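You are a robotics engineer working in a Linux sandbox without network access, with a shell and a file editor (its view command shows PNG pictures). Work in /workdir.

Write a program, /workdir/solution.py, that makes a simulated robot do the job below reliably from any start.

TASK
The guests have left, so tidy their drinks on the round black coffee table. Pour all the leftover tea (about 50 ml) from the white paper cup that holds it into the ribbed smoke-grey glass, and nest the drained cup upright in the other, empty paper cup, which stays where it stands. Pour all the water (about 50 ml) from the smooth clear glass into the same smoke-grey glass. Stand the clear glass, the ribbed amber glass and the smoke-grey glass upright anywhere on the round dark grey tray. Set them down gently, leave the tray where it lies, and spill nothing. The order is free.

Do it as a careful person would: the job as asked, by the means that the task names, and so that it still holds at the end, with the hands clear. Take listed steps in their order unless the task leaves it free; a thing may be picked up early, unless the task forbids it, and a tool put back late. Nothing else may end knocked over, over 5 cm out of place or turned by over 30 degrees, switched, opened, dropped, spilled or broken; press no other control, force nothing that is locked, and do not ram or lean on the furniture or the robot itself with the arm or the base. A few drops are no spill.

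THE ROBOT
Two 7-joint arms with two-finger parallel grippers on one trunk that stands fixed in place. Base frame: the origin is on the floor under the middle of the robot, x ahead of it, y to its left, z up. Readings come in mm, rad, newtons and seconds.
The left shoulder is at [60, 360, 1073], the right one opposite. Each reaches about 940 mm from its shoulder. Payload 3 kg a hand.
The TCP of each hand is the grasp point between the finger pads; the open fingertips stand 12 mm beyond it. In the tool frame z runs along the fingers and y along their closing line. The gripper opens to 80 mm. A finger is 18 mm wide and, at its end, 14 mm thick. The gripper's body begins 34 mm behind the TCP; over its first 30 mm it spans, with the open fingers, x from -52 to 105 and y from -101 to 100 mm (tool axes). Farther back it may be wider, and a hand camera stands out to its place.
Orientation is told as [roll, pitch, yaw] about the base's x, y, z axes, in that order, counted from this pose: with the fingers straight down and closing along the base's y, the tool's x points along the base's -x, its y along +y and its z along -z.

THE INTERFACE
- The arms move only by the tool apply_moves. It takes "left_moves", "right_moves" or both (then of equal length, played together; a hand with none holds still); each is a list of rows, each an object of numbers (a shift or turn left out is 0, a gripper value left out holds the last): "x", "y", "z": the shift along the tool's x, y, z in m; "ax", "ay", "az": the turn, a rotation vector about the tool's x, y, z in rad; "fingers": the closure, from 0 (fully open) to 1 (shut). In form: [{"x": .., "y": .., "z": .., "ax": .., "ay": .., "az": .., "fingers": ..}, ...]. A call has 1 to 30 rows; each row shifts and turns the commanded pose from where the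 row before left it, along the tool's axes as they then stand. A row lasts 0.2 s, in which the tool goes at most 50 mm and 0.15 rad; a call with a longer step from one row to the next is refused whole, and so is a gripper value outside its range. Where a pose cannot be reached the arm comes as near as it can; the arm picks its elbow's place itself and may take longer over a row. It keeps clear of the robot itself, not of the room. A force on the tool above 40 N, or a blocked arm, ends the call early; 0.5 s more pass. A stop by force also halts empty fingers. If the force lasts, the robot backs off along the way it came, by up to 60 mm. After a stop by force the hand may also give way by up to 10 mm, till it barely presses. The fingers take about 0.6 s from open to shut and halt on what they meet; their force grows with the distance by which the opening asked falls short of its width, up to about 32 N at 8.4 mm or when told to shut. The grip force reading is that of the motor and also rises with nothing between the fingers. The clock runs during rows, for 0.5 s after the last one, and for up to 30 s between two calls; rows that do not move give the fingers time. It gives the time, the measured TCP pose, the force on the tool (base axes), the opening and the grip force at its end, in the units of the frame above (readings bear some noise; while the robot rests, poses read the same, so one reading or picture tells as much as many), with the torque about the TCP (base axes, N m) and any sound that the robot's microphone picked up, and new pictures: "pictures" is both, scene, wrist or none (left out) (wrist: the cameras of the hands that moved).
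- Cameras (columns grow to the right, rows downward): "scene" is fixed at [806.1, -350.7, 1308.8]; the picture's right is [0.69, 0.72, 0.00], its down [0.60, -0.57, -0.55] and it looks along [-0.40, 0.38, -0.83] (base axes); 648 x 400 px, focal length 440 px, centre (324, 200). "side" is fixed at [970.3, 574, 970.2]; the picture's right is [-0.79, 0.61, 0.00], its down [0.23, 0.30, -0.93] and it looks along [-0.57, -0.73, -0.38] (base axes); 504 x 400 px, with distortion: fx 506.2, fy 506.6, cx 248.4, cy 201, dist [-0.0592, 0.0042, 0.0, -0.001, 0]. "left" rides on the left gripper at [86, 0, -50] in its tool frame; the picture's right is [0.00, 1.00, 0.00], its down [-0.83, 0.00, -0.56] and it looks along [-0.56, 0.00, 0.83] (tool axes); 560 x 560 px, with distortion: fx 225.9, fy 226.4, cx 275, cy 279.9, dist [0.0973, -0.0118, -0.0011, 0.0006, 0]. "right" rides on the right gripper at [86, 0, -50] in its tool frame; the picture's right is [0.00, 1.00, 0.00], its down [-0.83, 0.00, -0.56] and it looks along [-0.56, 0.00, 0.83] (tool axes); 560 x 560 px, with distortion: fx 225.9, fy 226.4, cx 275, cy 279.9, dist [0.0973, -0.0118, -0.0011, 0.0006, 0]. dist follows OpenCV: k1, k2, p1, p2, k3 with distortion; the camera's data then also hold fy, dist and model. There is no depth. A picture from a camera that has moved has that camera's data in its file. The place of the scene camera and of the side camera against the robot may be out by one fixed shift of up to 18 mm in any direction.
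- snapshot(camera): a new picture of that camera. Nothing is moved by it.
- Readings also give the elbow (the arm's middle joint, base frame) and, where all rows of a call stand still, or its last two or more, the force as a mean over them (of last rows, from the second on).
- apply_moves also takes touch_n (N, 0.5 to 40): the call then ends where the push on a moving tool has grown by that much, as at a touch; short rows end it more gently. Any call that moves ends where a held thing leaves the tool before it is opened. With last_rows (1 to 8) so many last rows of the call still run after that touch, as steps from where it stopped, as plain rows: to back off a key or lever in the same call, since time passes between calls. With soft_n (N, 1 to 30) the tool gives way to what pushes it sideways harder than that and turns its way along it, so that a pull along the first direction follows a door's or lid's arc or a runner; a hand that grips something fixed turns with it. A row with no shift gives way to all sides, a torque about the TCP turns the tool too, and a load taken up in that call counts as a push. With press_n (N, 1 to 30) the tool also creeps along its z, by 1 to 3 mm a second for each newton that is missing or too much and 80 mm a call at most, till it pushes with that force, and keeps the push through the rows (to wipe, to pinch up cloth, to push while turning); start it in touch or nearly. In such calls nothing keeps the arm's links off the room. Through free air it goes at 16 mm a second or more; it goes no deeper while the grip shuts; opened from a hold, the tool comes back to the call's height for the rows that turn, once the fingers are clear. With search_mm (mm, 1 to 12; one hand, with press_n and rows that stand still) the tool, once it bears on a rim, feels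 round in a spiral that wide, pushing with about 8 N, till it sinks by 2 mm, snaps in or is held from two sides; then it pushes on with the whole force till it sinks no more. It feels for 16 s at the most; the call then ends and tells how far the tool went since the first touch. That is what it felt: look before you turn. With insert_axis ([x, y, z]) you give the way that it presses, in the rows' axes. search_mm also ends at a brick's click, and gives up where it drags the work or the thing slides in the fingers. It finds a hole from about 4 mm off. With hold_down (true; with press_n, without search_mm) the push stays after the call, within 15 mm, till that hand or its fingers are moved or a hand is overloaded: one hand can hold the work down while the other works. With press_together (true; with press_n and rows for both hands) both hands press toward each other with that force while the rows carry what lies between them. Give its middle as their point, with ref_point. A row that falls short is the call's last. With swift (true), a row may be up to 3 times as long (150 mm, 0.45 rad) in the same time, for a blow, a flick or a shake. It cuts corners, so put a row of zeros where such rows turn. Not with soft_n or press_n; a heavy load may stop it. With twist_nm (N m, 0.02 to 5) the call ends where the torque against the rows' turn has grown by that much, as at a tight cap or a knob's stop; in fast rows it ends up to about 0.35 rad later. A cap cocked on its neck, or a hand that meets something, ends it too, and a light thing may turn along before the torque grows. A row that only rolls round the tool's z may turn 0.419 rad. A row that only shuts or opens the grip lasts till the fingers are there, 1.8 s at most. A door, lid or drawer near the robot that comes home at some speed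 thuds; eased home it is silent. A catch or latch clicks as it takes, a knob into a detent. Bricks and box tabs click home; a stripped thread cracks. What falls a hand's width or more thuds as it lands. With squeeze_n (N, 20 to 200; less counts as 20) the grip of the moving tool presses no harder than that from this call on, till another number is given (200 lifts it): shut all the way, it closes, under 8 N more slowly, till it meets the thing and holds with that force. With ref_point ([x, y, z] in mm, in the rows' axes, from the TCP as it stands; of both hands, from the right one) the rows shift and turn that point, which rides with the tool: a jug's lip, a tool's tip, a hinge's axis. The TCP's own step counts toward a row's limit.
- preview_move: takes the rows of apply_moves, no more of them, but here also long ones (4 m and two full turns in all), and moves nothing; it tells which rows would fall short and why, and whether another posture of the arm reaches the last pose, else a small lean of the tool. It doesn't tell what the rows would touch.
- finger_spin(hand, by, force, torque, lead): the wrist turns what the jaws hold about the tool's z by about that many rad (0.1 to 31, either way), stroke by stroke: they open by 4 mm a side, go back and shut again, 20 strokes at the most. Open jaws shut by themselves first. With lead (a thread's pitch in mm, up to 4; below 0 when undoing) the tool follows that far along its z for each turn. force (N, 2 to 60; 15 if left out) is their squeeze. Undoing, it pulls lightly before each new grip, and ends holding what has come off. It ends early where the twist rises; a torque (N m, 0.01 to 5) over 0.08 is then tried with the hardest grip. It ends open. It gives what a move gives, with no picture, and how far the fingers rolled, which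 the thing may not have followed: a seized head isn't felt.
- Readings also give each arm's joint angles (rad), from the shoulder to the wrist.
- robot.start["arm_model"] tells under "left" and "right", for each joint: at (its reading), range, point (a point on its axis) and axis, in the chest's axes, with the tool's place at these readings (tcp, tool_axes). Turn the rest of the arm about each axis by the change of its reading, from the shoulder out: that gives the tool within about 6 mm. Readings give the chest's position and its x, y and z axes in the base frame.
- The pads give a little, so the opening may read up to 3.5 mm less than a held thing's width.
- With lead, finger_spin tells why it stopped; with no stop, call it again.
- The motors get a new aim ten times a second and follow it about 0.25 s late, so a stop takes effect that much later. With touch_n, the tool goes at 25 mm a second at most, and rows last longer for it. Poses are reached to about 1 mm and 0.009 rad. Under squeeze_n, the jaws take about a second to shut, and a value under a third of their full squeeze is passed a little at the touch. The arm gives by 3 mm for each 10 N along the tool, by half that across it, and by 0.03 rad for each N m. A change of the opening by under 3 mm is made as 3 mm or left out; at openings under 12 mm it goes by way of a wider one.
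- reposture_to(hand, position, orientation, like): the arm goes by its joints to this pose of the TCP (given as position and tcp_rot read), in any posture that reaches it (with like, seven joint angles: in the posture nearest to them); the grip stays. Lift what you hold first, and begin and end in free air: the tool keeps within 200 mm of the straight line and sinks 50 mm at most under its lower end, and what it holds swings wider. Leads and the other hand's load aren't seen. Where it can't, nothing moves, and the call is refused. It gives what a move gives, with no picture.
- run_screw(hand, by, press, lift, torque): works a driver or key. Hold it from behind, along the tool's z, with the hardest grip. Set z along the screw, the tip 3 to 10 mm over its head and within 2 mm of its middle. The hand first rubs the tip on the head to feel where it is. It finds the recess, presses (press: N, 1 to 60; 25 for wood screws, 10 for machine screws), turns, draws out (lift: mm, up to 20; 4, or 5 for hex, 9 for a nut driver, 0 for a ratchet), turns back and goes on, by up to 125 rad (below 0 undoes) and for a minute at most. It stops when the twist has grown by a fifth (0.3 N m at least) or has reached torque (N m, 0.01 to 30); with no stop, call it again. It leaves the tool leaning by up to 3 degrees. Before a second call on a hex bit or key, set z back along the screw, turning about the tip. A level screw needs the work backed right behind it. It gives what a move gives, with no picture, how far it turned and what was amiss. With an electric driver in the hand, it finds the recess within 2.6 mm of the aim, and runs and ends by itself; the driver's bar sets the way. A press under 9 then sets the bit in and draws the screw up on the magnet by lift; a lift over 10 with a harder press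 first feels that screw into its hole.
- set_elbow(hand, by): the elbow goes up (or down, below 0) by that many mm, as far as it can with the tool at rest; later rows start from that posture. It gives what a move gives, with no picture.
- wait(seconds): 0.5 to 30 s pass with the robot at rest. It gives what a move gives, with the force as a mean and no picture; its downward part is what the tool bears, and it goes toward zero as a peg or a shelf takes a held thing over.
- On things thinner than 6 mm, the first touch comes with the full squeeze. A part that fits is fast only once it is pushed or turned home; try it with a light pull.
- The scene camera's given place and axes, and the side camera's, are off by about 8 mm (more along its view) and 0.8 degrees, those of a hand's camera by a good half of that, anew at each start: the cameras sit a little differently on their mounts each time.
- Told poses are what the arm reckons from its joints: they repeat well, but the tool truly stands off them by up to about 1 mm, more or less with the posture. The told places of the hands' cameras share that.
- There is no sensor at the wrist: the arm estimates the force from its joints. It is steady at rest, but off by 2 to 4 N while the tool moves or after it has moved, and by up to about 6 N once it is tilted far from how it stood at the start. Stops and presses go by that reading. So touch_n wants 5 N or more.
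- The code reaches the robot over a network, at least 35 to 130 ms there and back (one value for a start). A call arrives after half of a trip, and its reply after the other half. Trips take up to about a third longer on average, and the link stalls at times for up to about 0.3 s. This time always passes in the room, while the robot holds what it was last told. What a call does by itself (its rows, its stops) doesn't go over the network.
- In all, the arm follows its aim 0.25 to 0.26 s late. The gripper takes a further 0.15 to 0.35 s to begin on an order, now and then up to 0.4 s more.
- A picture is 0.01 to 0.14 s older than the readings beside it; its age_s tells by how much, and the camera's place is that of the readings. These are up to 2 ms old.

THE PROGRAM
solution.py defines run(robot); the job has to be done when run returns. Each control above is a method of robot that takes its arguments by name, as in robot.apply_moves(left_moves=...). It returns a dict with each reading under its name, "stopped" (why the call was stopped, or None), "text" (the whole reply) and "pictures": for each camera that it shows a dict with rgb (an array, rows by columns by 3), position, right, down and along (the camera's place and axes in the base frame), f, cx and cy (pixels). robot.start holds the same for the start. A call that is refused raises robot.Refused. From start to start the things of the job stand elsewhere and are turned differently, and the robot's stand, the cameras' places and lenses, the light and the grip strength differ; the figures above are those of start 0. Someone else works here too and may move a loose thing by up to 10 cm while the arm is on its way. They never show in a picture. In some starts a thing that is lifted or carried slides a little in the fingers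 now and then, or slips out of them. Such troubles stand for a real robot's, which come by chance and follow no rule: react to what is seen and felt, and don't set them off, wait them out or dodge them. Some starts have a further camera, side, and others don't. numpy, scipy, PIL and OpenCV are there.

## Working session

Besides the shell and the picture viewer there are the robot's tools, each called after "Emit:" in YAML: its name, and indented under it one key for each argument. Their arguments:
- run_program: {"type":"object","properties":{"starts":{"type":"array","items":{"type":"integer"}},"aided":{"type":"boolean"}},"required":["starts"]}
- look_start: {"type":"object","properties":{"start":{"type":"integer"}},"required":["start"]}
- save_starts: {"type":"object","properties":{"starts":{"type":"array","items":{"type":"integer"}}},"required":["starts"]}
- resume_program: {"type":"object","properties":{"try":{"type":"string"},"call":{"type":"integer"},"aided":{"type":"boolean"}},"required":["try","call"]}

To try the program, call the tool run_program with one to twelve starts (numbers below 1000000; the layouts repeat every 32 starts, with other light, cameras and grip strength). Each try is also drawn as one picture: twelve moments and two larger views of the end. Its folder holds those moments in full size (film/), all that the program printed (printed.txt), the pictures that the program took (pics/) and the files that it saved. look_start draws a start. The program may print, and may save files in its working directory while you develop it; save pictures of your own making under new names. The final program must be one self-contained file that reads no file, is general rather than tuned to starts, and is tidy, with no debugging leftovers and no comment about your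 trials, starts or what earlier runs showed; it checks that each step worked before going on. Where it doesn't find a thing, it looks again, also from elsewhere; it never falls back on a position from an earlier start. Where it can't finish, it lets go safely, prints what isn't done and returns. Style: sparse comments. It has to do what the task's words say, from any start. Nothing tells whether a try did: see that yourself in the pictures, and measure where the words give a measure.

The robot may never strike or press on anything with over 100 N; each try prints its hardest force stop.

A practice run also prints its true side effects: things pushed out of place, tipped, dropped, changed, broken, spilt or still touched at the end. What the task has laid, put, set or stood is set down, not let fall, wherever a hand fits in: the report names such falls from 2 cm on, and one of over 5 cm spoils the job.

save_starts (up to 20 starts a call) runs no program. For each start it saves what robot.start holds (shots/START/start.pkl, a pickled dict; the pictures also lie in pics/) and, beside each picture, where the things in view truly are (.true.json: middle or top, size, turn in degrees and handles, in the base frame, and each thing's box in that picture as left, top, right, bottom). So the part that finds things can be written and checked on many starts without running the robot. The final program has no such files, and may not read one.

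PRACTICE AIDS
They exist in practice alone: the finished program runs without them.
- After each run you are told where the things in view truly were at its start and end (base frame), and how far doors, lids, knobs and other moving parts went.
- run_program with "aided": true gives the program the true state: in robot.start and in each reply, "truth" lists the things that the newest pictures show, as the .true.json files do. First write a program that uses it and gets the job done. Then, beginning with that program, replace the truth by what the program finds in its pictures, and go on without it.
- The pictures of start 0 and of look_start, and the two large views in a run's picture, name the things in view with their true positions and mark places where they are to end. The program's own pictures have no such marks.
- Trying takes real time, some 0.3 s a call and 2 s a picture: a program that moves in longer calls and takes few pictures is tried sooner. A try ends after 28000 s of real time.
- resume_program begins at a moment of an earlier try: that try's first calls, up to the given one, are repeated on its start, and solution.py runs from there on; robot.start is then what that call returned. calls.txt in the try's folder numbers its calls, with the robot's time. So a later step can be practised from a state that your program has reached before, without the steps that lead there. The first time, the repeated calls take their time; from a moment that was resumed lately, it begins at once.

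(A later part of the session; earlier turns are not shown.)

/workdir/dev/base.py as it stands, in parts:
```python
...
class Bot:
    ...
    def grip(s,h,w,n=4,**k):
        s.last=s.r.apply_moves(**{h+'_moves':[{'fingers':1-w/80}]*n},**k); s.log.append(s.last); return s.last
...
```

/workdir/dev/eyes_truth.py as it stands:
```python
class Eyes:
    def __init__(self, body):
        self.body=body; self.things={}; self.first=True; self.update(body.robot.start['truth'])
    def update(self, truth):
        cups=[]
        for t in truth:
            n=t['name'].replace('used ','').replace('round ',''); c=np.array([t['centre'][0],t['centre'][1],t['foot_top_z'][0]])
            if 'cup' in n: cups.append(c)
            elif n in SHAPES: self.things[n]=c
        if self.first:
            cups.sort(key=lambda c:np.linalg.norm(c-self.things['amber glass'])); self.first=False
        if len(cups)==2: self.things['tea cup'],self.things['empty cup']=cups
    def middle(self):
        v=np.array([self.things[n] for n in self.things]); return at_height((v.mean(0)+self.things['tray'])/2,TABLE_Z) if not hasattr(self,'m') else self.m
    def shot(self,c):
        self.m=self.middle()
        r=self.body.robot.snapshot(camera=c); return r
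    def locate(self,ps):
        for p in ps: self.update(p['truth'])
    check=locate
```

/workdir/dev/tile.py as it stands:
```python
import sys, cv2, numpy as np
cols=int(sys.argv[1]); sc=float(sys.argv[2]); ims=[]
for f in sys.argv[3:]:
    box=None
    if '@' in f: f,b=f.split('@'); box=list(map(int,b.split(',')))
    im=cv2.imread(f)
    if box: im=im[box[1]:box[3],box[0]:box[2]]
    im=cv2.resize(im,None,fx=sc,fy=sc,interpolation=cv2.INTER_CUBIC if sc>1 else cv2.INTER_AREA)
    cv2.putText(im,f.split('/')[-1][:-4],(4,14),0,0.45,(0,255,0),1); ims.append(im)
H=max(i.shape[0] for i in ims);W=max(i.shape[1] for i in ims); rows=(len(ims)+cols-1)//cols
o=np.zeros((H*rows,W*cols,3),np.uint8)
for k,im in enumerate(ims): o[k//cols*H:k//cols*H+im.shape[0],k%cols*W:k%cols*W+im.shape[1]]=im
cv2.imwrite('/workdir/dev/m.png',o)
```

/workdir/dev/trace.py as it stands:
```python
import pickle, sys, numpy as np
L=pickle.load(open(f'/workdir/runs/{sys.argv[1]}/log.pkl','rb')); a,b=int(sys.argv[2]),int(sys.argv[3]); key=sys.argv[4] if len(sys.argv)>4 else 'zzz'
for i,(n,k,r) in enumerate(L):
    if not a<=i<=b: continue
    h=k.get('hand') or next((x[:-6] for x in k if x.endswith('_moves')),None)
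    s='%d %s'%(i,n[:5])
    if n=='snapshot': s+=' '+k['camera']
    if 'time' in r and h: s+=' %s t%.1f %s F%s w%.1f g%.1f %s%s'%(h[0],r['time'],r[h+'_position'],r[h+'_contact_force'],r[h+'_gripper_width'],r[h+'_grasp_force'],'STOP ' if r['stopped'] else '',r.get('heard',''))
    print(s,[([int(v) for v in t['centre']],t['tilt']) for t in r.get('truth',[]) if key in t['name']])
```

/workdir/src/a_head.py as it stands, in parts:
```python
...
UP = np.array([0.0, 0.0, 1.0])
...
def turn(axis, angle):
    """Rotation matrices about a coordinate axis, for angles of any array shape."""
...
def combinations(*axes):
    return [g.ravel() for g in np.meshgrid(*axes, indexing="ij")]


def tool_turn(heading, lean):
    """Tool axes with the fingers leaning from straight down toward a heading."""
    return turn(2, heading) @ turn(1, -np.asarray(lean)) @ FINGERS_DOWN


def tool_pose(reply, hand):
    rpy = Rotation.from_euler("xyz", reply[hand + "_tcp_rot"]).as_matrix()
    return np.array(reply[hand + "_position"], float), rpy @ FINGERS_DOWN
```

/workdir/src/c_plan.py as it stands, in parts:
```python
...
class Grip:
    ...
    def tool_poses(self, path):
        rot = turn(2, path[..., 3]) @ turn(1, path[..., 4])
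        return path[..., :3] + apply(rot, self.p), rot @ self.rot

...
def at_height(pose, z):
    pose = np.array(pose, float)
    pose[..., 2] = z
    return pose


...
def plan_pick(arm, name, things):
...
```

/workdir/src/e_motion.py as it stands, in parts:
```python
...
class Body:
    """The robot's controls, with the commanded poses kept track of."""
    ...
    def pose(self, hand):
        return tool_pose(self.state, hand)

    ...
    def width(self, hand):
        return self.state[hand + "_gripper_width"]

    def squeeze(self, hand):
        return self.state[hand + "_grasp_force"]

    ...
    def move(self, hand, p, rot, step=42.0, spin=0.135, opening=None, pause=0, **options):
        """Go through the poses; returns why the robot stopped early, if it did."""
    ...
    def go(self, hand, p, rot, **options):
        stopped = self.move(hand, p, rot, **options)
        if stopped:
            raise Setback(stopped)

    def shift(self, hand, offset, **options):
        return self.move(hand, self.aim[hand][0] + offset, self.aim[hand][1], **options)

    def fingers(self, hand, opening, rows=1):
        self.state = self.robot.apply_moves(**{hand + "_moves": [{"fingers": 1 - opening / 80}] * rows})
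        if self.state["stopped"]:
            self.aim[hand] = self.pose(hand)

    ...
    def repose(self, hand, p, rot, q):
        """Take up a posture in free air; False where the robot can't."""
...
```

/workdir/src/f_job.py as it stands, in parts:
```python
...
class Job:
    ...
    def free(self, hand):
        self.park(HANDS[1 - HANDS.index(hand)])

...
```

```bash
cd /workdir; cat > dev/hold.py <<'E'
import pickle, sys, numpy as np
exec(open('/workdir/src/a_head.py').read())
L=pickle.load(open(f'/workdir/runs/{sys.argv[1]}/log.pkl','rb')); key=sys.argv[2]
for i,(n,k,r) in enumerate(L):
    h=k.get('hand') or next((x[:-6] for x in k if x.endswith('_moves')),None)
    if 'time' in r and h and r[h+'_gripper_width']<12:
        p,R=tool_pose(r,h)
        for t in r.get('truth',[]):
            c=np.array(t['centre'])
            if key in t['name'] and np.linalg.norm(c-p)<75:
                print(i,h[0],'t%.0f w%.1f g%.0f'%(r['time'],r[h+'_gripper_width'],r[h+'_grasp_force']),((c-p)@R).round(1),'tilt',t['tilt'],'tool',np.degrees(np.arccos(-R[2,2])).round(),'S' if r['stopped'] else '',r.get('heard',''))
E
for s in 6 10; do for k in cup clear; do echo == $s $k; python3 dev/hold.py 011_start$s $k; done; done
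```

```text
== 6 cup
48 l t66 w5.2 g24 [ 14.2 -25.8  30.2] tilt 1 tool 27.0  
49 l t68 w4.9 g24 [ 17.1 -24.8  35.5] tilt 1 tool 28.0  
51 l t70 w4.9 g24 [ 17.1 -25.2  35.6] tilt 1 tool 28.0  
54 l t73 w4.9 g24 [ 16.9 -25.4  35.7] tilt 45 tool 18.0  
56 l t79 w4.9 g24 [ 16.6 -25.9  35.7] tilt 106 tool 79.0  
58 l t83 w4.9 g24 [ 16.7 -25.5  35.4] tilt 1 tool 28.0  
59 l t84 w4.9 g24 [ 16.7 -25.7  35.3] tilt 1 tool 28.0  
61 l t87 w4.9 g24 [ 16.4 -25.7  35.6] tilt 1 tool 28.0  
63 l t88 w4.9 g24 [ 16.9 -26.1  35.4] tilt 1 tool 27.0  
65 l t90 w4.9 g24 [ 17.8 -25.6  35.4] tilt 1 tool 27.0  
65 l t90 w4.9 g24 [ 30.8 -22.5  61.2] tilt 1 tool 27.0  
66 l t91 w4.9 g24 [ 16.4 -26.2  34.7] tilt 0 tool 27.0 S 
66 l t91 w4.9 g24 [ 29.4 -23.1  60.5] tilt 0 tool 27.0 S 
== 6 clear
79 l t105 w5.2 g24 [19.6 34.8 39.8] tilt 2 tool 27.0  
80 l t107 w5.2 g24 [18.7 35.4 39.9] tilt 2 tool 27.0  
82 l t110 w5.2 g24 [16.9 34.7 41.2] tilt 4 tool 27.0  
85 l t113 w5.2 g24 [16.7 35.  41.6] tilt 58 tool 35.0  
87 l t118 w5.2 g24 [16.6 34.8 41.4] tilt 102 tool 79.0  
89 l t122 w5.2 g24 [17.  35.4 41.3] tilt 5 tool 27.0  
90 l t123 w5.2 g24 [16.3 35.1 41.5] tilt 5 tool 27.0  
92 l t126 w5.2 g24 [16.7 34.5 42.3] tilt 5 tool 27.0  
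94 l t128 w5.2 g24 [16.3 35.5 41.5] tilt 5 tool 27.0  
96 l t129 w5.2 g23 [16.8 34.7 42.1] tilt 5 tool 27.0  
97 l t131 w5.2 g24 [16.8 34.3 41.8] tilt 4 tool 27.0 S 
== 10 cup
48 r t68 w4.9 g29 [ 13.2 -25.5  28.9] tilt 1 tool 28.0  
49 r t70 w4.9 g29 [ 13.6 -25.6  29.3] tilt 2 tool 28.0  
51 r t74 w4.9 g30 [ 13.5 -25.1  29.4] tilt 2 tool 28.0  
54 r t77 w4.9 g29 [ 13.6 -25.8  29.5] tilt 45 tool 18.0  
56 r t83 w4.8 g29 [ 13.9 -24.8  29.7] tilt 107 tool 79.0  
58 r t87 w4.8 g29 [ 13.9 -24.7  30. ] tilt 2 tool 28.0  
59 r t88 w4.8 g29 [ 13.9 -25.7  29.3] tilt 2 tool 28.0  
61 r t92 w4.8 g29 [ 14.  -25.8  29.3] tilt 2 tool 28.0  
63 r t94 w4.8 g29 [ 14.  -25.3  29.5] tilt 2 tool 28.0  
65 r t96 w4.8 g29 [ 14.  -24.9  29.6] tilt 2 tool 28.0  
65 r t96 w4.8 g29 [ 30.3 -21.2  61.5] tilt 0 tool 28.0  
66 r t98 w4.8 g29 [ 13.2 -25.7  29.9] tilt 1 tool 28.0 S 
66 r t98 w4.8 g29 [ 27.  -22.1  54.1] tilt 1 tool 28.0 S 
== 10 clear
80 l t117 w5.3 g29 [ 19.3 -34.6  41.4] tilt 1 tool 27.0  
81 l t119 w5.3 g30 [ 18.4 -34.7  41.3] tilt 1 tool 27.0  
83 l t122 w5.3 g29 [ 18.8 -35.2  40.8] tilt 1 tool 27.0  
86 l t125 w5.3 g29 [ 18.4 -34.8  40.6] tilt 61 tool 35.0  
88 l t130 w5.3 g29 [ 18.6 -34.6  40.7] tilt 106 tool 79.0  
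90 l t134 w5.3 g29 [ 18.4 -34.5  40.9] tilt 1 tool 27.0  
91 l t135 w5.3 g29 [ 18.7 -34.8  41. ] tilt 2 tool 27.0  
93 l t136 w5.3 g29 [ 18.3 -35.1  41.3] tilt 1 tool 27.0  
95 l t139 w5.3 g29 [ 18.2 -34.7  40.8] tilt 2 tool 27.0  
97 l t140 w5.3 g29 [ 18.9 -35.   40.8] tilt 2 tool 27.0  
98 l t142 w5.3 g29 [ 18.5 -34.6  40.6] tilt 2 tool 27.0 S 
```

```bash
cd /workdir; ls runs/011_start6/pics | grep png | tr '\n' ' '; python3 dev/trace.py 011_start6 50 92 zzz | grep snap | tr '\n' ' '
```

```text
000_left.png 000_right.png 000_scene.png 000_side.png 003_right.png 006_right.png 008_right.png 010_right.png 011_scene.png 015_right.png 017_right.png 018_scene.png 024_right.png 026_right.png 032_right.png 037_left.png 040_left.png 042_left.png 044_left.png 045_scene.png 048_left.png 050_left.png 051_scene.png 057_left.png 059_left.png 060_scene.png 062_left.png 065_left.png 068_left.png 071_left.png 073_left.png 079_left.png 084_left.png 086_left.png 087_scene.png 093_left.png 095_left.png 096_scene.png 098_left.png 101_left.png 104_left.png 107_left.png 109_left.png 115_left.png 119_left.png 121_left.png 122_scene.png 127_left.png 130_left.png 135_left.png 140_right.png 142_right.png 143_scene.png 50 snaps left [] 52 snaps left [] 53 snaps scene [] 55 snaps left [] 57 snaps left [] 60 snaps left [] 62 snaps left [] 64 snaps left [] 69 snaps left [] 73 snaps left [] 75 snaps left [] 76 snaps scene [] 81 snaps left [] 83 snaps left [] 84 snaps scene [] 86 snaps left [] 88 snaps left [] 91 snaps left [] 
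```

View /workdir/runs/011_start6/film.png

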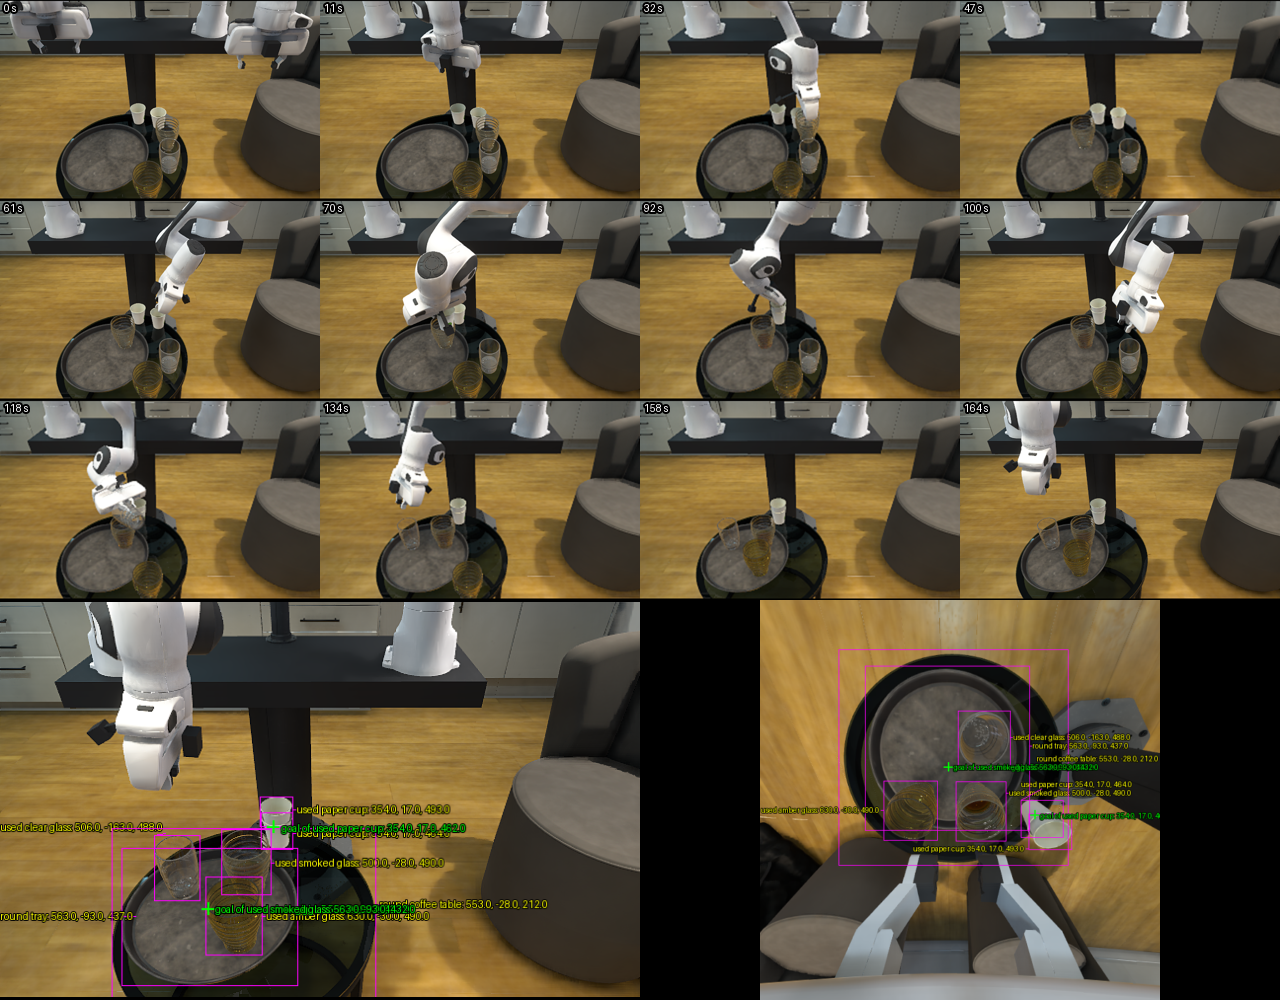

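```bash
cd /workdir; P=runs/011_start6/pics; python3 dev/tile.py 4 0.8 $P/059_left.png $P/062_left.png $P/065_left.png $P/068_left.png $P/095_left.png $P/098_left.png $P/101_left.png $P/104_left.png; cp dev/m.png dev/m2.png;  python3 dev/tile.py 2 3 $P/087_scene.png@100,190,400,400 $P/122_scene.png@100,190,400,400
```

```text
(no output)
```

View /workdir/dev/m2.png

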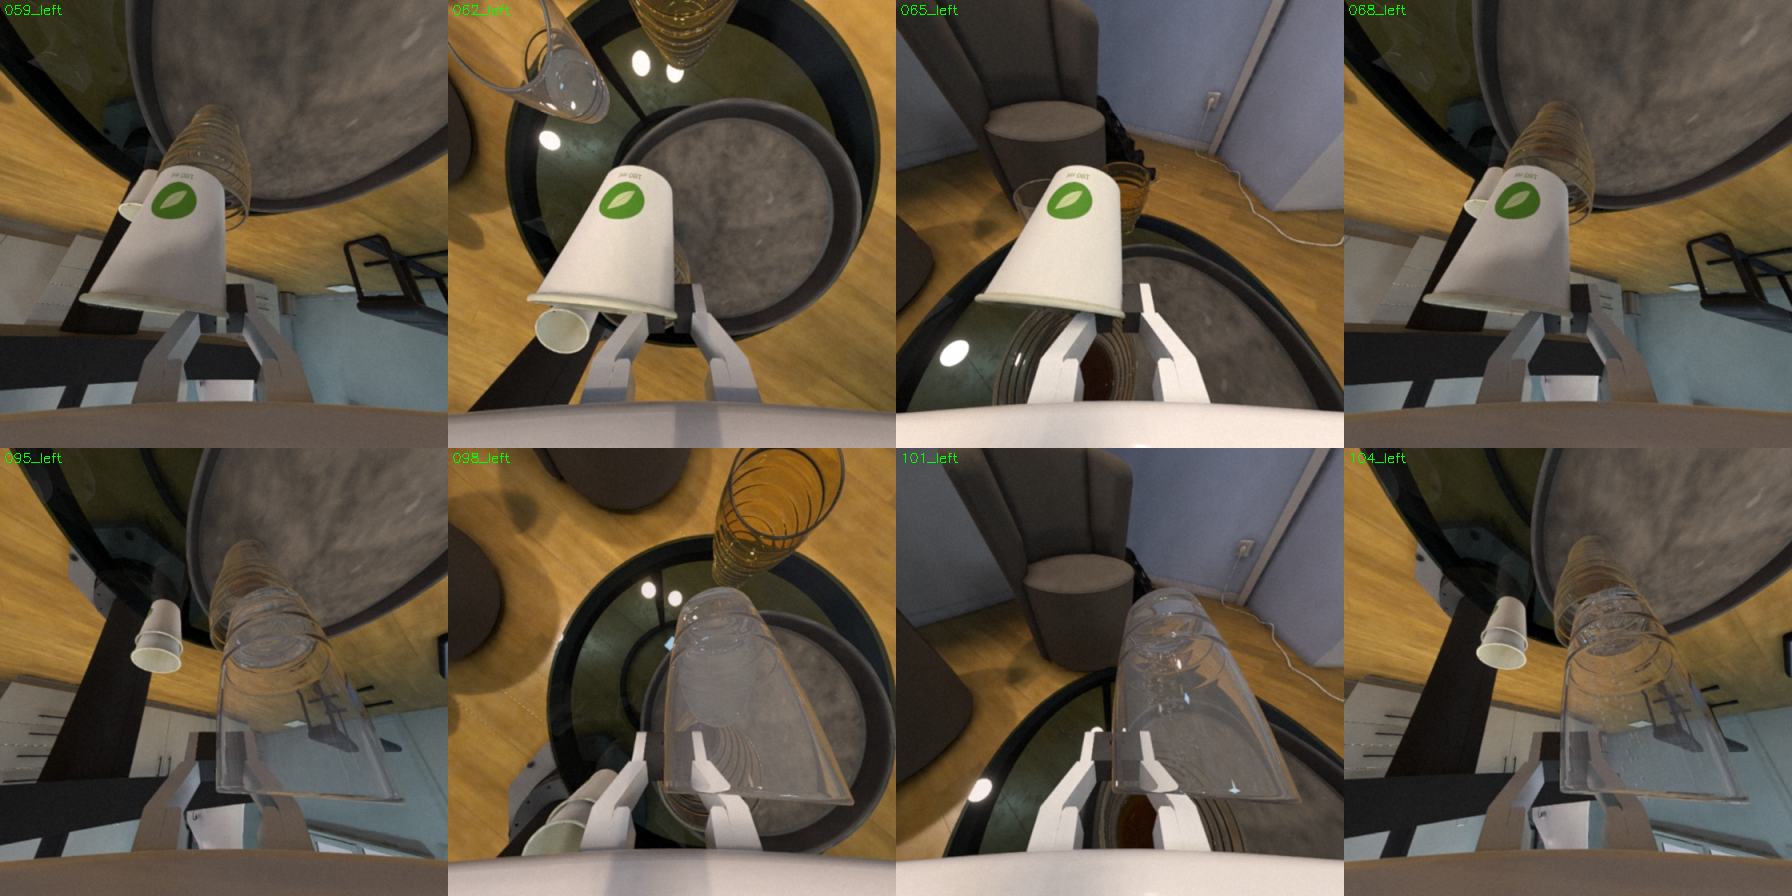

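View /workdir/dev/m.png

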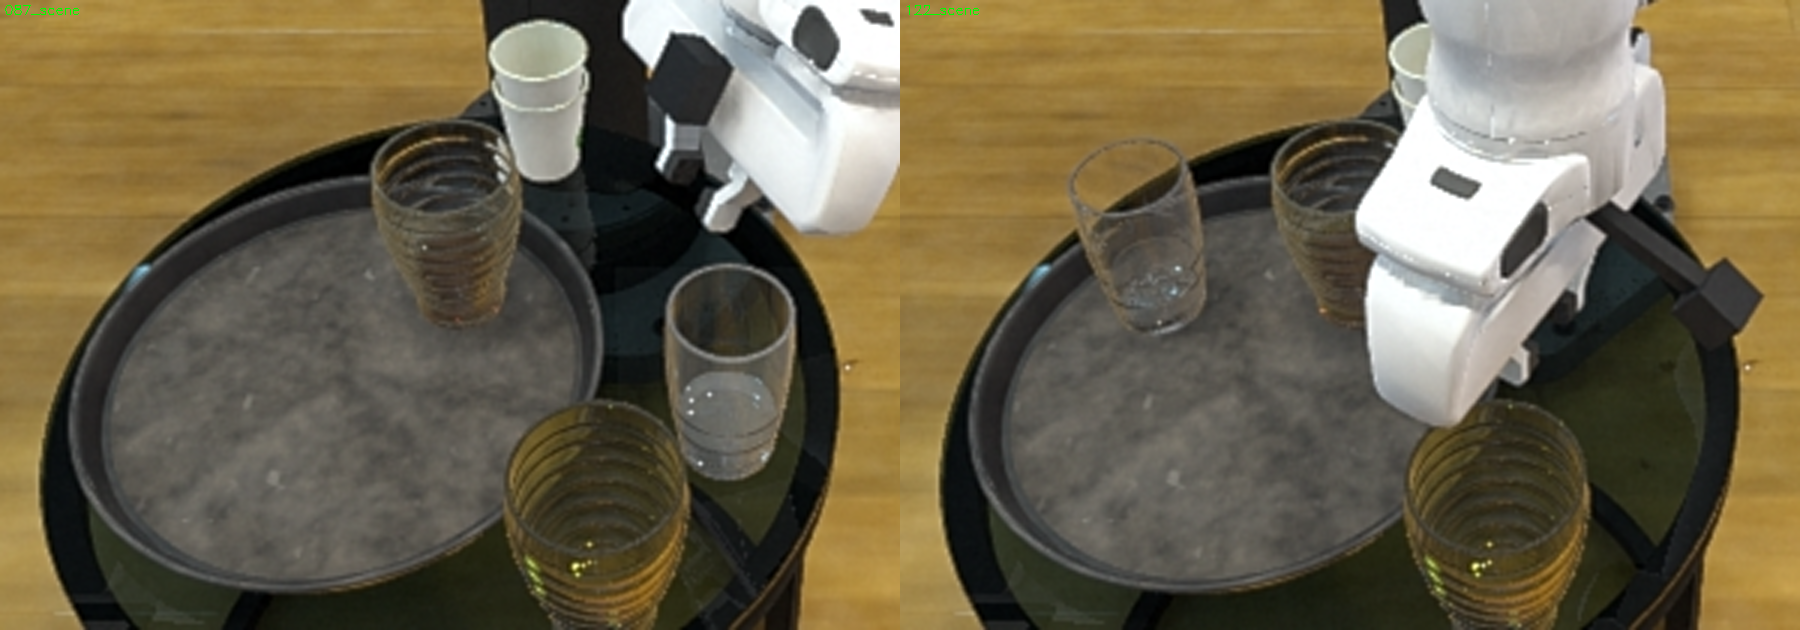

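```bash
cd /workdir; sed -n 50,110p runs/011_start6/calls.txt | cut -c1-150; echo 'def run(robot): pass' > solution.py
```

```text
50 67.8 s snapshot
51 70.4 s apply_moves
52 70.4 s snapshot
53 70.5 s snapshot
54 72.6 s apply_moves
55 72.7 s snapshot
56 79.2 s apply_moves
57 79.2 s snapshot
58 83.0 s apply_moves
59 83.7 s apply_moves
60 83.8 s snapshot
61 86.8 s apply_moves
62 86.8 s snapshot
63 88.1 s apply_moves
64 88.2 s snapshot
65 89.9 s apply_moves
66 91.2 s apply_moves
67 92.2 s apply_moves
68 93.7 s apply_moves
69 93.7 s snapshot
70 96.2 s apply_moves
71 98.7 s reposture_to
72 98.8 s preview_move
73 98.8 s snapshot
74 100.1 s apply_moves
75 100.2 s snapshot
76 100.2 s snapshot
77 101.4 s apply_moves
78 103.6 s apply_moves
79 104.8 s apply_moves
80 107.0 s apply_moves
81 107.1 s snapshot
82 110.0 s apply_moves
83 110.1 s snapshot
84 110.1 s snapshot
85 112.9 s apply_moves
86 113.0 s snapshot
87 118.1 s apply_moves
88 118.2 s snapshot
89 121.9 s apply_moves
90 122.7 s apply_moves
91 122.7 s snapshot
92 126.1 s apply_moves
93 126.1 s snapshot
94 128.1 s apply_moves
95 128.1 s snapshot
96 129.3 s apply_moves
97 131.2 s apply_moves
98 132.3 s apply_moves
99 133.9 s apply_moves
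100 133.9 s snapshot
101 135.3 s apply_moves
102 137.9 s reposture_to
103 137.9 s preview_move
104 138.0 s snapshot
105 139.1 s apply_moves
106 139.2 s snapshot
107 139.2 s snapshot
108 140.4 s apply_moves
109 142.9 s apply_moves
110 144.0 s apply_moves
```

Emit:
resume_program:
  try: "runs/011_start6"
  call: 69

```text
start 6: the program ran to its end; ended at 94 s after 0 calls; force stops 0; side effects: spilled 6 ml or g; something was spilt; picture: runs/012_start6/film.png
truly, at the start (base frame, mm): used paper cup middle [383.0, 107.0, 464.0], turned -180.0 degrees; used smoked glass middle [503.0, 144.0, 486.0], turned -180.0 degrees; used paper cup middle [353.0, 15.0, 464.0], turned -180.0 degrees; used clear glass middle [613.0, 150.0, 484.0], turned -180.0 degrees; round tray middle [563.0, -93.0, 437.0], turned -180.0 degrees; used amber glass middle [723.0, 79.0, 486.0], turned -180.0 degrees
truly, at the end (base frame, mm): used paper cup middle [354.0, 17.0, 493.0], turned 46.0 degrees; used smoked glass middle [500.0, -28.0, 490.0], turned 135.0 degrees; used paper cup middle [354.0, 17.0, 464.0], turned 180.0 degrees; used clear glass middle [613.0, 150.0, 484.0], turned 180.0 degrees; round tray middle [563.0, -93.0, 437.0], turned 180.0 degrees; used amber glass middle [723.0, 79.0, 486.0], turned 180.0 degrees; round coffee table middle [553.0, -28.0, 212.0], turned 180.0 degrees
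```

Emit:
resume_program:
  try: "runs/011_start6"
  call: 55

```text
start 6: the program ran to its end; ended at 73 s after 0 calls; force stops 0; side effects: paper cup tipped; spilled 6 ml or g; paper cup is still touched; something was spilt; picture: runs/013_start6/film.png
truly, at the start (base frame, mm): used paper cup middle [383.0, 107.0, 464.0], turned -180.0 degrees; used smoked glass middle [503.0, 144.0, 486.0], turned -180.0 degrees; used paper cup middle [353.0, 15.0, 464.0], turned -180.0 degrees; used clear glass middle [613.0, 150.0, 484.0], turned -180.0 degrees; round tray middle [563.0, -93.0, 437.0], turned -180.0 degrees; used amber glass middle [723.0, 79.0, 486.0], turned -180.0 degrees
truly, at the end (base frame, mm): used paper cup middle [557.0, 6.0, 589.0], turned 120.0 degrees; used smoked glass middle [500.0, -28.0, 490.0], turned 135.0 degrees; used paper cup middle [353.0, 15.0, 464.0], turned -180.0 degrees; used clear glass middle [613.0, 150.0, 484.0], turned 180.0 degrees; round tray middle [563.0, -93.0, 437.0], turned 180.0 degrees; used amber glass middle [723.0, 79.0, 486.0], turned 180.0 degrees; round coffee table middle [553.0, -28.0, 212.0], turned 180.0 degrees
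```

Emit:
resume_program:
  try: "runs/011_start6"
  call: 53

```text
start 6: the program ran to its end; ended at 70 s after 0 calls; force stops 0; side effects: spilled 6 ml or g; paper cup is still touched; something was spilt; picture: runs/014_start6/film.png
truly, at the start (base frame, mm): used paper cup middle [383.0, 107.0, 464.0], turned -180.0 degrees; used smoked glass middle [503.0, 144.0, 486.0], turned -180.0 degrees; used paper cup middle [353.0, 15.0, 464.0], turned -180.0 degrees; used clear glass middle [613.0, 150.0, 484.0], turned -180.0 degrees; round tray middle [563.0, -93.0, 437.0], turned -180.0 degrees; used amber glass middle [723.0, 79.0, 486.0], turned -180.0 degrees
truly, at the end (base frame, mm): used paper cup middle [536.0, -6.0, 599.0], turned 121.0 degrees; used smoked glass middle [500.0, -28.0, 490.0], turned 135.0 degrees; used paper cup middle [353.0, 15.0, 464.0], turned -180.0 degrees; used clear glass middle [613.0, 150.0, 484.0], turned 180.0 degrees; round tray middle [563.0, -93.0, 437.0], turned 180.0 degrees; used amber glass middle [723.0, 79.0, 486.0], turned 180.0 degrees; round coffee table middle [553.0, -28.0, 212.0], turned 180.0 degrees
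```

Emit:
resume_program:
  try: "runs/011_start6"
  call: 50

```text
start 6: the program ran to its end; ended at 68 s after 0 calls; force stops 0; side effects: spilled 6 ml or g; paper cup is still touched; something was spilt; picture: runs/015_start6/film.png
truly, at the start (base frame, mm): used paper cup middle [383.0, 107.0, 464.0], turned -180.0 degrees; used smoked glass middle [503.0, 144.0, 486.0], turned -180.0 degrees; used paper cup middle [353.0, 15.0, 464.0], turned -180.0 degrees; used clear glass middle [613.0, 150.0, 484.0], turned -180.0 degrees; round tray middle [563.0, -93.0, 437.0], turned -180.0 degrees; used amber glass middle [723.0, 79.0, 486.0], turned -180.0 degrees
truly, at the end (base frame, mm): used paper cup middle [381.0, 106.0, 599.0], turned -179.0 degrees; used smoked glass middle [500.0, -28.0, 490.0], turned 135.0 degrees; used paper cup middle [353.0, 15.0, 464.0], turned -180.0 degrees; used clear glass middle [613.0, 150.0, 484.0], turned 180.0 degrees; round tray middle [563.0, -93.0, 437.0], turned 180.0 degrees; used amber glass middle [723.0, 79.0, 486.0], turned 180.0 degrees; round coffee table middle [553.0, -28.0, 212.0], turned 180.0 degrees
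```

Emit:
resume_program:
  try: "runs/011_start6"
  call: 48

```text
start 6: the program ran to its end; ended at 66 s after 0 calls; force stops 0; side effects: paper cup is still touched; picture: runs/016_start6/film.png
truly, at the start (base frame, mm): used paper cup middle [383.0, 107.0, 464.0], turned -180.0 degrees; used smoked glass middle [503.0, 144.0, 486.0], turned -180.0 degrees; used paper cup middle [353.0, 15.0, 464.0], turned -180.0 degrees; used clear glass middle [613.0, 150.0, 484.0], turned -180.0 degrees; round tray middle [563.0, -93.0, 437.0], turned -180.0 degrees; used amber glass middle [723.0, 79.0, 486.0], turned -180.0 degrees
truly, at the end (base frame, mm): used paper cup middle [382.0, 106.0, 464.0], turned -177.0 degrees; used smoked glass middle [500.0, -28.0, 490.0], turned 135.0 degrees; used paper cup middle [353.0, 15.0, 464.0], turned 180.0 degrees; used clear glass middle [613.0, 150.0, 484.0], turned 180.0 degrees; round tray middle [563.0, -93.0, 437.0], turned 180.0 degrees; used amber glass middle [723.0, 79.0, 486.0], turned 180.0 degrees; round coffee table middle [553.0, -28.0, 212.0], turned 180.0 degrees
```

```bash
cd /workdir; python3 dev/trace.py 011_start6 44 51 cup | cut -c1-200; python3 - <<'E'
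import pickle
L=pickle.load(open('/workdir/runs/011_start6/log.pkl','rb'))
for i in (47,48,49): print(i,{k:([{a:round(b,4) for a,b in r.items() if abs(b)>1e-5} for r in v] if isinstance(v,list) else v) for k,v in L[i][1].items()})
print(L[49][2]['text'][:1500])
E
```

```text
44 snaps left [([383, 107, 464], 0), ([353, 15, 464], 0)]
45 snaps scene [([383, 107, 464], 0), ([353, 15, 464], 0)]
46 apply l t62.3 [410.5, 107.3, 527.2] F[0.3, -2.7, 0.7] w27.8 g0.1  [([383, 107, 464], 0), ([353, 15, 464], 0)]
47 apply l t64.5 [411.5, 107.0, 494.0] F[-0.3, -2.2, 1.4] w27.8 g0.1  [([383, 107, 464], 0), ([353, 15, 464], 0)]
48 apply l t65.6 [411.3, 106.8, 494.4] F[-0.1, -2.4, 2.2] w5.2 g24.0  [([382, 106, 464], 1), ([353, 15, 464], 0)]
49 apply l t67.8 [410.7, 106.9, 635.6] F[-1.2, -4.2, -1.3] w4.9 g23.9  [([382, 106, 599], 1), ([353, 15, 464], 0)]
50 snaps left [([381, 106, 599], 1), ([353, 15, 464], 0)]
51 apply l t70.4 [551.6, -30.9, 635.4] F[1.0, -1.2, 1.4] w4.9 g24.1  [([536, -6, 599], 1), ([353, 15, 464], 0)]
47 {'left_moves': [{'x': 0.0009, 'y': 0.0002, 'z': 0.0018, 'ay': 0.0001, 'az': 0.0001}, {'x': 0.0019, 'y': 0.0005, 'z': 0.0037, 'ax': -0.0, 'ay': 0.0001, 'az': 0.0001}, {'x': 0.0023, 'y': 0.0006, 'z': 0.0046, 'ax': -0.0, 'ay': 0.0001, 'az': 0.0002}, {'x': 0.0023, 'y': 0.0006, 'z': 0.0046, 'ax': -0.0, 'ay': 0.0001, 'az': 0.0002}, {'x': 0.0023, 'y': 0.0006, 'z': 0.0046, 'ax': -0.0, 'ay': 0.0001, 'az': 0.0002}, {'x': 0.0023, 'y': 0.0006, 'z': 0.0046, 'ax': -0.0, 'ay': 0.0001, 'az': 0.0002}, {'x': 0.0019, 'y': 0.0005, 'z': 0.0037, 'ax': -0.0, 'ay': 0.0001, 'az': 0.0001}, {'x': 0.0009, 'y': 0.0002, 'z': 0.0018, 'ay': 0.0001, 'az': 0.0001}], 'touch_n': 9}
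48 {'left_moves': [{'fingers': 1.0}]}
49 {'left_moves': [{'x': -0.004, 'y': -0.001, 'z': -0.0079, 'ax': -0.0002, 'ay': -0.0004, 'az': -0.0002}, {'x': -0.008, 'y': -0.0019, 'z': -0.0157, 'ax': -0.0004, 'ay': -0.0008, 'az': -0.0004}, {'x': -0.01, 'y': -0.0024, 'z': -0.0197, 'ax': -0.0005, 'ay': -0.0009, 'az': -0.0004}, {'x': -0.01, 'y': -0.0023, 'z': -0.0197}, {'x': -0.01, 'y': -0.0023, 'z': -0.0197}, {'x': -0.01, 'y': -0.0023, 'z': -0.0197}, {'x': -0.008, 'y': -0.0019, 'z': -0.0157}, {'x': -0.004, 'y': -0.0009, 'z': -0.0079}]}
time: 67.8
left_position: [410.7, 106.9, 635.6]
left_tcp_rot: [-0.115, -0.471, -1.522]
left_contact_force: [-1.2, -4.2, -1.3]
left_ft_torque: [0.33, -0.13, -0.04]
left_gripper_width: 4.9
left_grasp_force: 23.9
left_joint angles: [-0.227, 1.04, 0.51, 2.417, -0.237, -0.19, -1.253]
left_elbow: [370.0, 390.0, 1171.0]
right_position: [220.7, -801.6, 979.8]
right_tcp_rot: [0.0, 0.0, -1.224]
right_contact_force: [-0.7, 0.8, 0.3]
right_ft_torque: [-0.22, -0.09, -0.08]
right_gripper_width: 23.5
right_grasp_force: 0.0
right_joint angles: [-1.194, -0.103, -0.03, 2.447, -0.003, 0.799, 0.003]
right_elbow: [76.0, -407.1, 1396.2]
left joints allow a turn about the tool's z of: [3.491, -6.283]
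chest position: [-0.0, -0.0, 1073.0]
chest axes: [[1.0, 0.0001, -0.0001], [-0.0001, 1.0, 0.0001], [0.0001, -0.0001, 1.0]]
```

```bash
cd /workdir; cat > dev/e8.py <<'E'

def run(robot):
    b=Body(robot); h='left'
    def show(tag):
        r=b.state; p,R=b.pose(h)
        c=min([t for t in r['truth'] if 'cup' in t['name']],key=lambda t:np.linalg.norm(np.array(t['centre'])-p))
        print(tag,r['time'],p[2],'%.1f/%.1f'%(r[h+'_gripper_width'],r[h+'_grasp_force']),(r['stopped'] or '')[:40],r.get('heard',''),((np.array(c['centre'])-p)@R).round(),c['tilt'])
    for i in range(7):
        b.shift(h,20*UP,step=5); show('up')
E
cat src/a_head.py src/b_kin.py src/c_plan.py src/e_motion.py dev/e8.py > solution.py
```

```text
(no output)
```

Emit:
resume_program:
  try: "runs/011_start6"
  call: 48
  aided: true

```text
start 6: the program ran to its end; ended at 78 s after 7 calls; force stops 0; side effects: paper cup is still touched; picture: runs/017_start6/film.png
truly, at the start (base frame, mm): used paper cup middle [383.0, 107.0, 464.0], turned -180.0 degrees; used smoked glass middle [503.0, 144.0, 486.0], turned -180.0 degrees; used paper cup middle [353.0, 15.0, 464.0], turned -180.0 degrees; used clear glass middle [613.0, 150.0, 484.0], turned -180.0 degrees; round tray middle [563.0, -93.0, 437.0], turned -180.0 degrees; used amber glass middle [723.0, 79.0, 486.0], turned -180.0 degrees
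truly, at the end (base frame, mm): used paper cup middle [382.0, 106.0, 602.0], turned -177.0 degrees; used smoked glass middle [500.0, -28.0, 490.0], turned 135.0 degrees; used paper cup middle [353.0, 15.0, 464.0], turned 180.0 degrees; used clear glass middle [613.0, 150.0, 484.0], turned 180.0 degrees; round tray middle [563.0, -93.0, 437.0], turned 180.0 degrees; used amber glass middle [723.0, 79.0, 486.0], turned 180.0 degrees; round coffee table middle [553.0, -28.0, 212.0], turned 180.0 degrees
up 67.4 513.7 5.2/24.2   [ 14. -25.  30.] 1
up 69.1 533.6 5.2/23.9   [ 14. -25.  31.] 1
up 70.9 553.0 5.2/23.6   [ 14. -26.  30.] 2
up 72.6 572.9 5.2/23.3   [ 14. -26.  30.] 2
up 74.3 592.4 5.2/24.0   [ 14. -25.  30.] 2
up 76.1 612.8 5.2/23.9   [ 14. -25.  31.] 2
up 77.8 632.8 5.2/24.3   [ 14. -25.  31.] 2
```

```bash
cd /workdir; cat > dev/e8.py <<'E'

def run(robot):
    b=Body(robot); h='left'
    def show(tag):
        r=b.state; p,R=b.pose(h)
        c=min([t for t in r['truth'] if 'cup' in t['name']],key=lambda t:np.linalg.norm(np.array(t['centre'])-p))
        print(tag,r['time'],p[2],'%.1f/%.1f'%(r[h+'_gripper_width'],r[h+'_grasp_force']),(r['stopped'] or '')[:40],r.get('heard',''),((np.array(c['centre'])-p)@R).round(),c['tilt'])
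    b.state=robot.wait(seconds=1.5)
    for i in range(3):
        b.shift(h,140*UP,step=22); show('up')
        b.shift(h,-135*UP,step=22); show('down')
E
cat src/a_head.py src/b_kin.py src/c_plan.py src/e_motion.py dev/e8.py > solution.py
```

```text
(no output)
```

Emit:
resume_program:
  try: "runs/011_start6"
  call: 48
  aided: true

```text
start 6: the program ran to its end; ended at 81 s after 7 calls; force stops 0; side effects: paper cup is still touched; picture: runs/018_start6/film.png
truly, at the start (base frame, mm): used paper cup middle [383.0, 107.0, 464.0], turned -180.0 degrees; used smoked glass middle [503.0, 144.0, 486.0], turned -180.0 degrees; used paper cup middle [353.0, 15.0, 464.0], turned -180.0 degrees; used clear glass middle [613.0, 150.0, 484.0], turned -180.0 degrees; round tray middle [563.0, -93.0, 437.0], turned -180.0 degrees; used amber glass middle [723.0, 79.0, 486.0], turned -180.0 degrees
truly, at the end (base frame, mm): used paper cup middle [383.0, 105.0, 479.0], turned -177.0 degrees; used smoked glass middle [500.0, -28.0, 490.0], turned 135.0 degrees; used paper cup middle [353.0, 15.0, 464.0], turned 180.0 degrees; used clear glass middle [613.0, 150.0, 484.0], turned 180.0 degrees; round tray middle [563.0, -93.0, 437.0], turned 180.0 degrees; used amber glass middle [723.0, 79.0, 486.0], turned 180.0 degrees; round coffee table middle [553.0, -28.0, 212.0], turned 180.0 degrees
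up 69.8 633.3 5.2/23.9   [ 13. -25.  30.] 1
down 72.0 498.4 5.2/23.6   [ 14. -26.  30.] 2
up 74.2 638.6 5.2/23.3   [ 14. -25.  31.] 2
down 76.3 503.8 5.2/24.0   [ 14. -25.  31.] 2
up 78.4 643.6 5.2/23.9   [ 14. -25.  31.] 2
down 80.6 509.2 5.2/24.3   [ 14. -25.  30.] 2
```

```bash
cd /workdir; cat > dev/hold.py <<'E'
import pickle, sys, numpy as np
exec(open('/workdir/src/a_head.py').read())
for run in sys.argv[1:]:
  L=pickle.load(open(f'/workdir/runs/{run}/log.pkl','rb')); last=None; print('==',run)
  for i,(n,k,r) in enumerate(L):
    h=k.get('hand') or next((x[:-6] for x in k if x.endswith('_moves')),None)
    if 'time' in r and h and r.get('truth'):
        if r[h+'_grasp_force']<2: last=None; continue
        p,R=tool_pose(r,h)
        ts=[t for t in r['truth'] if np.linalg.norm(np.array(t['centre'])-p)<80 and (last is None or t['name']==last[0])]
        if not ts: continue
        t=min(ts,key=lambda t:np.linalg.norm(np.array(t['centre'])-p)); o=(np.array(t['centre'])-p)@R
        if last is None or np.linalg.norm(o-last[1])>1.9:
            print(' ' if last else '',i,t['name'][5:10],'t%.1f z%.0f w%.1f g%.0f'%(r['time'],p[2],r[h+'_gripper_width'],r[h+'_grasp_force']),o.round(1),'tilt',t['tilt'],'S' if r['stopped'] else '',r.get('heard',''))
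        last=t['name'],o
E
python3 dev/hold.py 007_start{0,1,3,10} 011_start{3,6,10,20}
```

```text
== 007_start0
 19 smoke t27.0 z529 w4.0 g32 [ 0.3 43.7 42.6] tilt 1  
 38 paper t49.2 z494 w54.4 g4 [10.5 -0.1 28.2] tilt 0  
 79 clear t108.7 z525 w73.3 g32 [14.3 -0.7 38.9] tilt 0  
 111 amber t155.2 z529 w4.0 g32 [-0.4 44.  42.7] tilt 1  
== 007_start1
 19 smoke t27.3 z529 w3.1 g30 [  0.9 -43.4  42.7] tilt 1  
 38 paper t51.0 z494 w54.4 g5 [10.3  0.1 28.4] tilt 0  
 79 clear t110.8 z526 w72.4 g30 [14.4  0.5 39.2] tilt 0  
  87 clear t125.2 z612 w72.1 g30 [ 9.1 -1.  39.9] tilt 97  
  89 clear t129.3 z668 w71.4 g28 [10.3 -0.4 41.7] tilt 9  
  94 clear t135.8 z570 w71.1 g26 [12.6  0.  48.6] tilt 8  
 111 amber t156.1 z528 w4.8 g30 [ -0.  -43.5  41.3] tilt 1  
== 007_start3
 19 smoke t28.3 z529 w2.9 g44 [  1.3 -44.   41.6] tilt 1  
  20 smoke t29.7 z573 w3.6 g45 [  0.4 -41.   51.3] tilt 1  
  22 smoke t31.8 z573 w2.9 g44 [  0.3 -43.7  49.8] tilt 2  
 48 paper t63.3 z494 w54.1 g5 [14.3 -1.  26.3] tilt 0  
 80 clear t111.1 z526 w72.3 g44 [14.3  0.  39.6] tilt 0  
 112 amber t156.4 z528 w4.4 g44 [ -0.4 -44.   42.2] tilt 1  
== 007_start10
 19 smoke t26.8 z529 w3.7 g29 [ 0.2 44.3 42.7] tilt 1  
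 48 paper t66.2 z495 w53.0 g2 [ 9.9 -0.7 29. ] tilt 0 S crack
  54 paper t74.3 z615 w53.2 g2 [-0.7  1.5 30.8] tilt 28  
  58 paper t84.8 z636 w53.4 g2 [ 2.2  2.1 30.7] tilt 12  
  65 paper t93.9 z530 w53.2 g2 [ 4.   1.3 28.2] tilt 9  
  66 paper t95.7 z520 w53.7 g4 [ 3.1 -0.1 25.9] tilt 8  
 80 clear t117.5 z526 w72.1 g29 [14.3  0.2 39.3] tilt 0  
  86 clear t126.6 z612 w71.7 g29 [12.7  0.4 39.5] tilt 57  
  88 clear t131.9 z612 w71.7 g28 [10.2  0.9 40.8] tilt 97  
 111 amber t158.7 z529 w3.7 g29 [ -0.8 -43.5  42.7] tilt 1  
== 011_start3
 19 smoke t31.1 z529 w2.9 g44 [  1.2 -44.1  41.8] tilt 1  
 38 paper t51.5 z494 w4.9 g44 [13.5 26.3 29.5] tilt 1  
 69 clear t93.3 z530 w5.2 g44 [ 18.9 -33.8  41.1] tilt 1  
 100 amber t132.9 z528 w3.6 g45 [  0.7 -44.4  42.1] tilt 1  
== 011_start6
 19 smoke t30.9 z528 w3.5 g25 [ -0.4 -43.4  42.2] tilt 1  
 48 paper t65.6 z494 w5.2 g24 [ 14.2 -25.8  30.2] tilt 1  
  49 paper t67.8 z636 w4.9 g24 [ 17.1 -24.8  35.5] tilt 1  
 79 clear t104.8 z530 w5.2 g24 [19.6 34.8 39.8] tilt 2  
  82 clear t110.0 z671 w5.2 g24 [16.9 34.7 41.2] tilt 4  
 110 amber t144.0 z529 w4.6 g24 [ 0.2 44.6 41.8] tilt 1  
== 011_start10
 19 smoke t30.3 z528 w3.7 g29 [ 0.3 44.2 42.1] tilt 1  
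 48 paper t68.2 z494 w4.9 g29 [ 13.2 -25.5  28.9] tilt 1  
 80 clear t116.9 z530 w5.3 g29 [ 19.3 -34.6  41.4] tilt 1  
 111 amber t156.6 z528 w3.9 g29 [ -0.6 -43.3  42. ] tilt 1  
== 011_start20
 19 smoke t27.8 z529 w2.9 g27 [-0.1 44.5 42.5] tilt 1  
 38 paper t48.5 z495 w5.1 g27 [14.  25.7 29.8] tilt 2  
 69 clear t88.8 z529 w4.8 g27 [ 19.7 -33.8  40.9] tilt 1  
 100 amber t129.5 z529 w4.0 g27 [-1.1 43.9 42.6] tilt 1  
```

```bash
cd /workdir; cat > dev/e9.py <<'E'

def grips_for(shape):
    lean, side = combinations(np.radians([27]), [-1, 1])
    p = np.c_[0 * lean, 27.5 * side, shape.height - 13.8+0*lean]
    return Grip(p, turn(0,-side*np.radians(6))@tool_turn(0, lean)), 1.2 * lean
def run(robot):
    J=Job(robot); b=J.body; T=J.things
    best=None; name='tea cup'
    for h,arm in b.arms.items():
        P=plan_pick(arm,name,T).best(1)
        if len(P) and (best is None or P.cost[0]<best[0]): best=P.cost[0],P
    P=best[1]; h=P.arm.hand; J.free(h); g=P.grip[0]
    p,rot=g.tool_poses(P.parts['reach'][0,0]); b.repose(h,at_height(p,690),rot,P.parts['posture'][0])
    pose=P.parts['reach'][0,-1].copy()
    b.go(h,p,rot,opening=28); robot.snapshot(camera=h); b.fingers(h,28)
    def cup():
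        return min([t for t in b.state['truth'] if 'cup' in t['name']],key=lambda t:np.linalg.norm(np.array(t['centre'])-b.pose(h)[0]))
    def off(): return (np.array(cup()['centre'])-b.pose(h)[0])@b.pose(h)[1]
    for k in range(8):
        pose[:2]=cup()['centre'][:2]
        if cup()['tilt']>5: break
        p,rot=g.tool_poses(pose)
        b.go(h,p,rot,step=15); b.fingers(h,0); o=off()
        for tag,d in (('lift',140*UP),('up',40*UP),('down',-165*UP)):
            s=b.shift(h,d,step=22)
            if s or np.linalg.norm(off()-o)>2.2:
                print(k,tag,'t%.1f z%.0f'%(b.state['time'],b.pose(h)[0][2]-p[2]),o.round(),off().round(),cup()['tilt'],b.width(h),b.squeeze(h),(s or '')[:60],b.state.get('heard','')); o=off()
            if b.width(h)<1.5: break
        if b.width(h)>1.5: b.move(h,p-2*UP,rot,step=4,touch_n=6)
        b.fingers(h,28); b.move(h,p+35*UP,rot)
E
cat src/a_head.py src/b_kin.py src/c_plan.py dev/eyes_truth.py src/e_motion.py src/f_job.py dev/e9.py > solution.py
```

```text
(no output)
```

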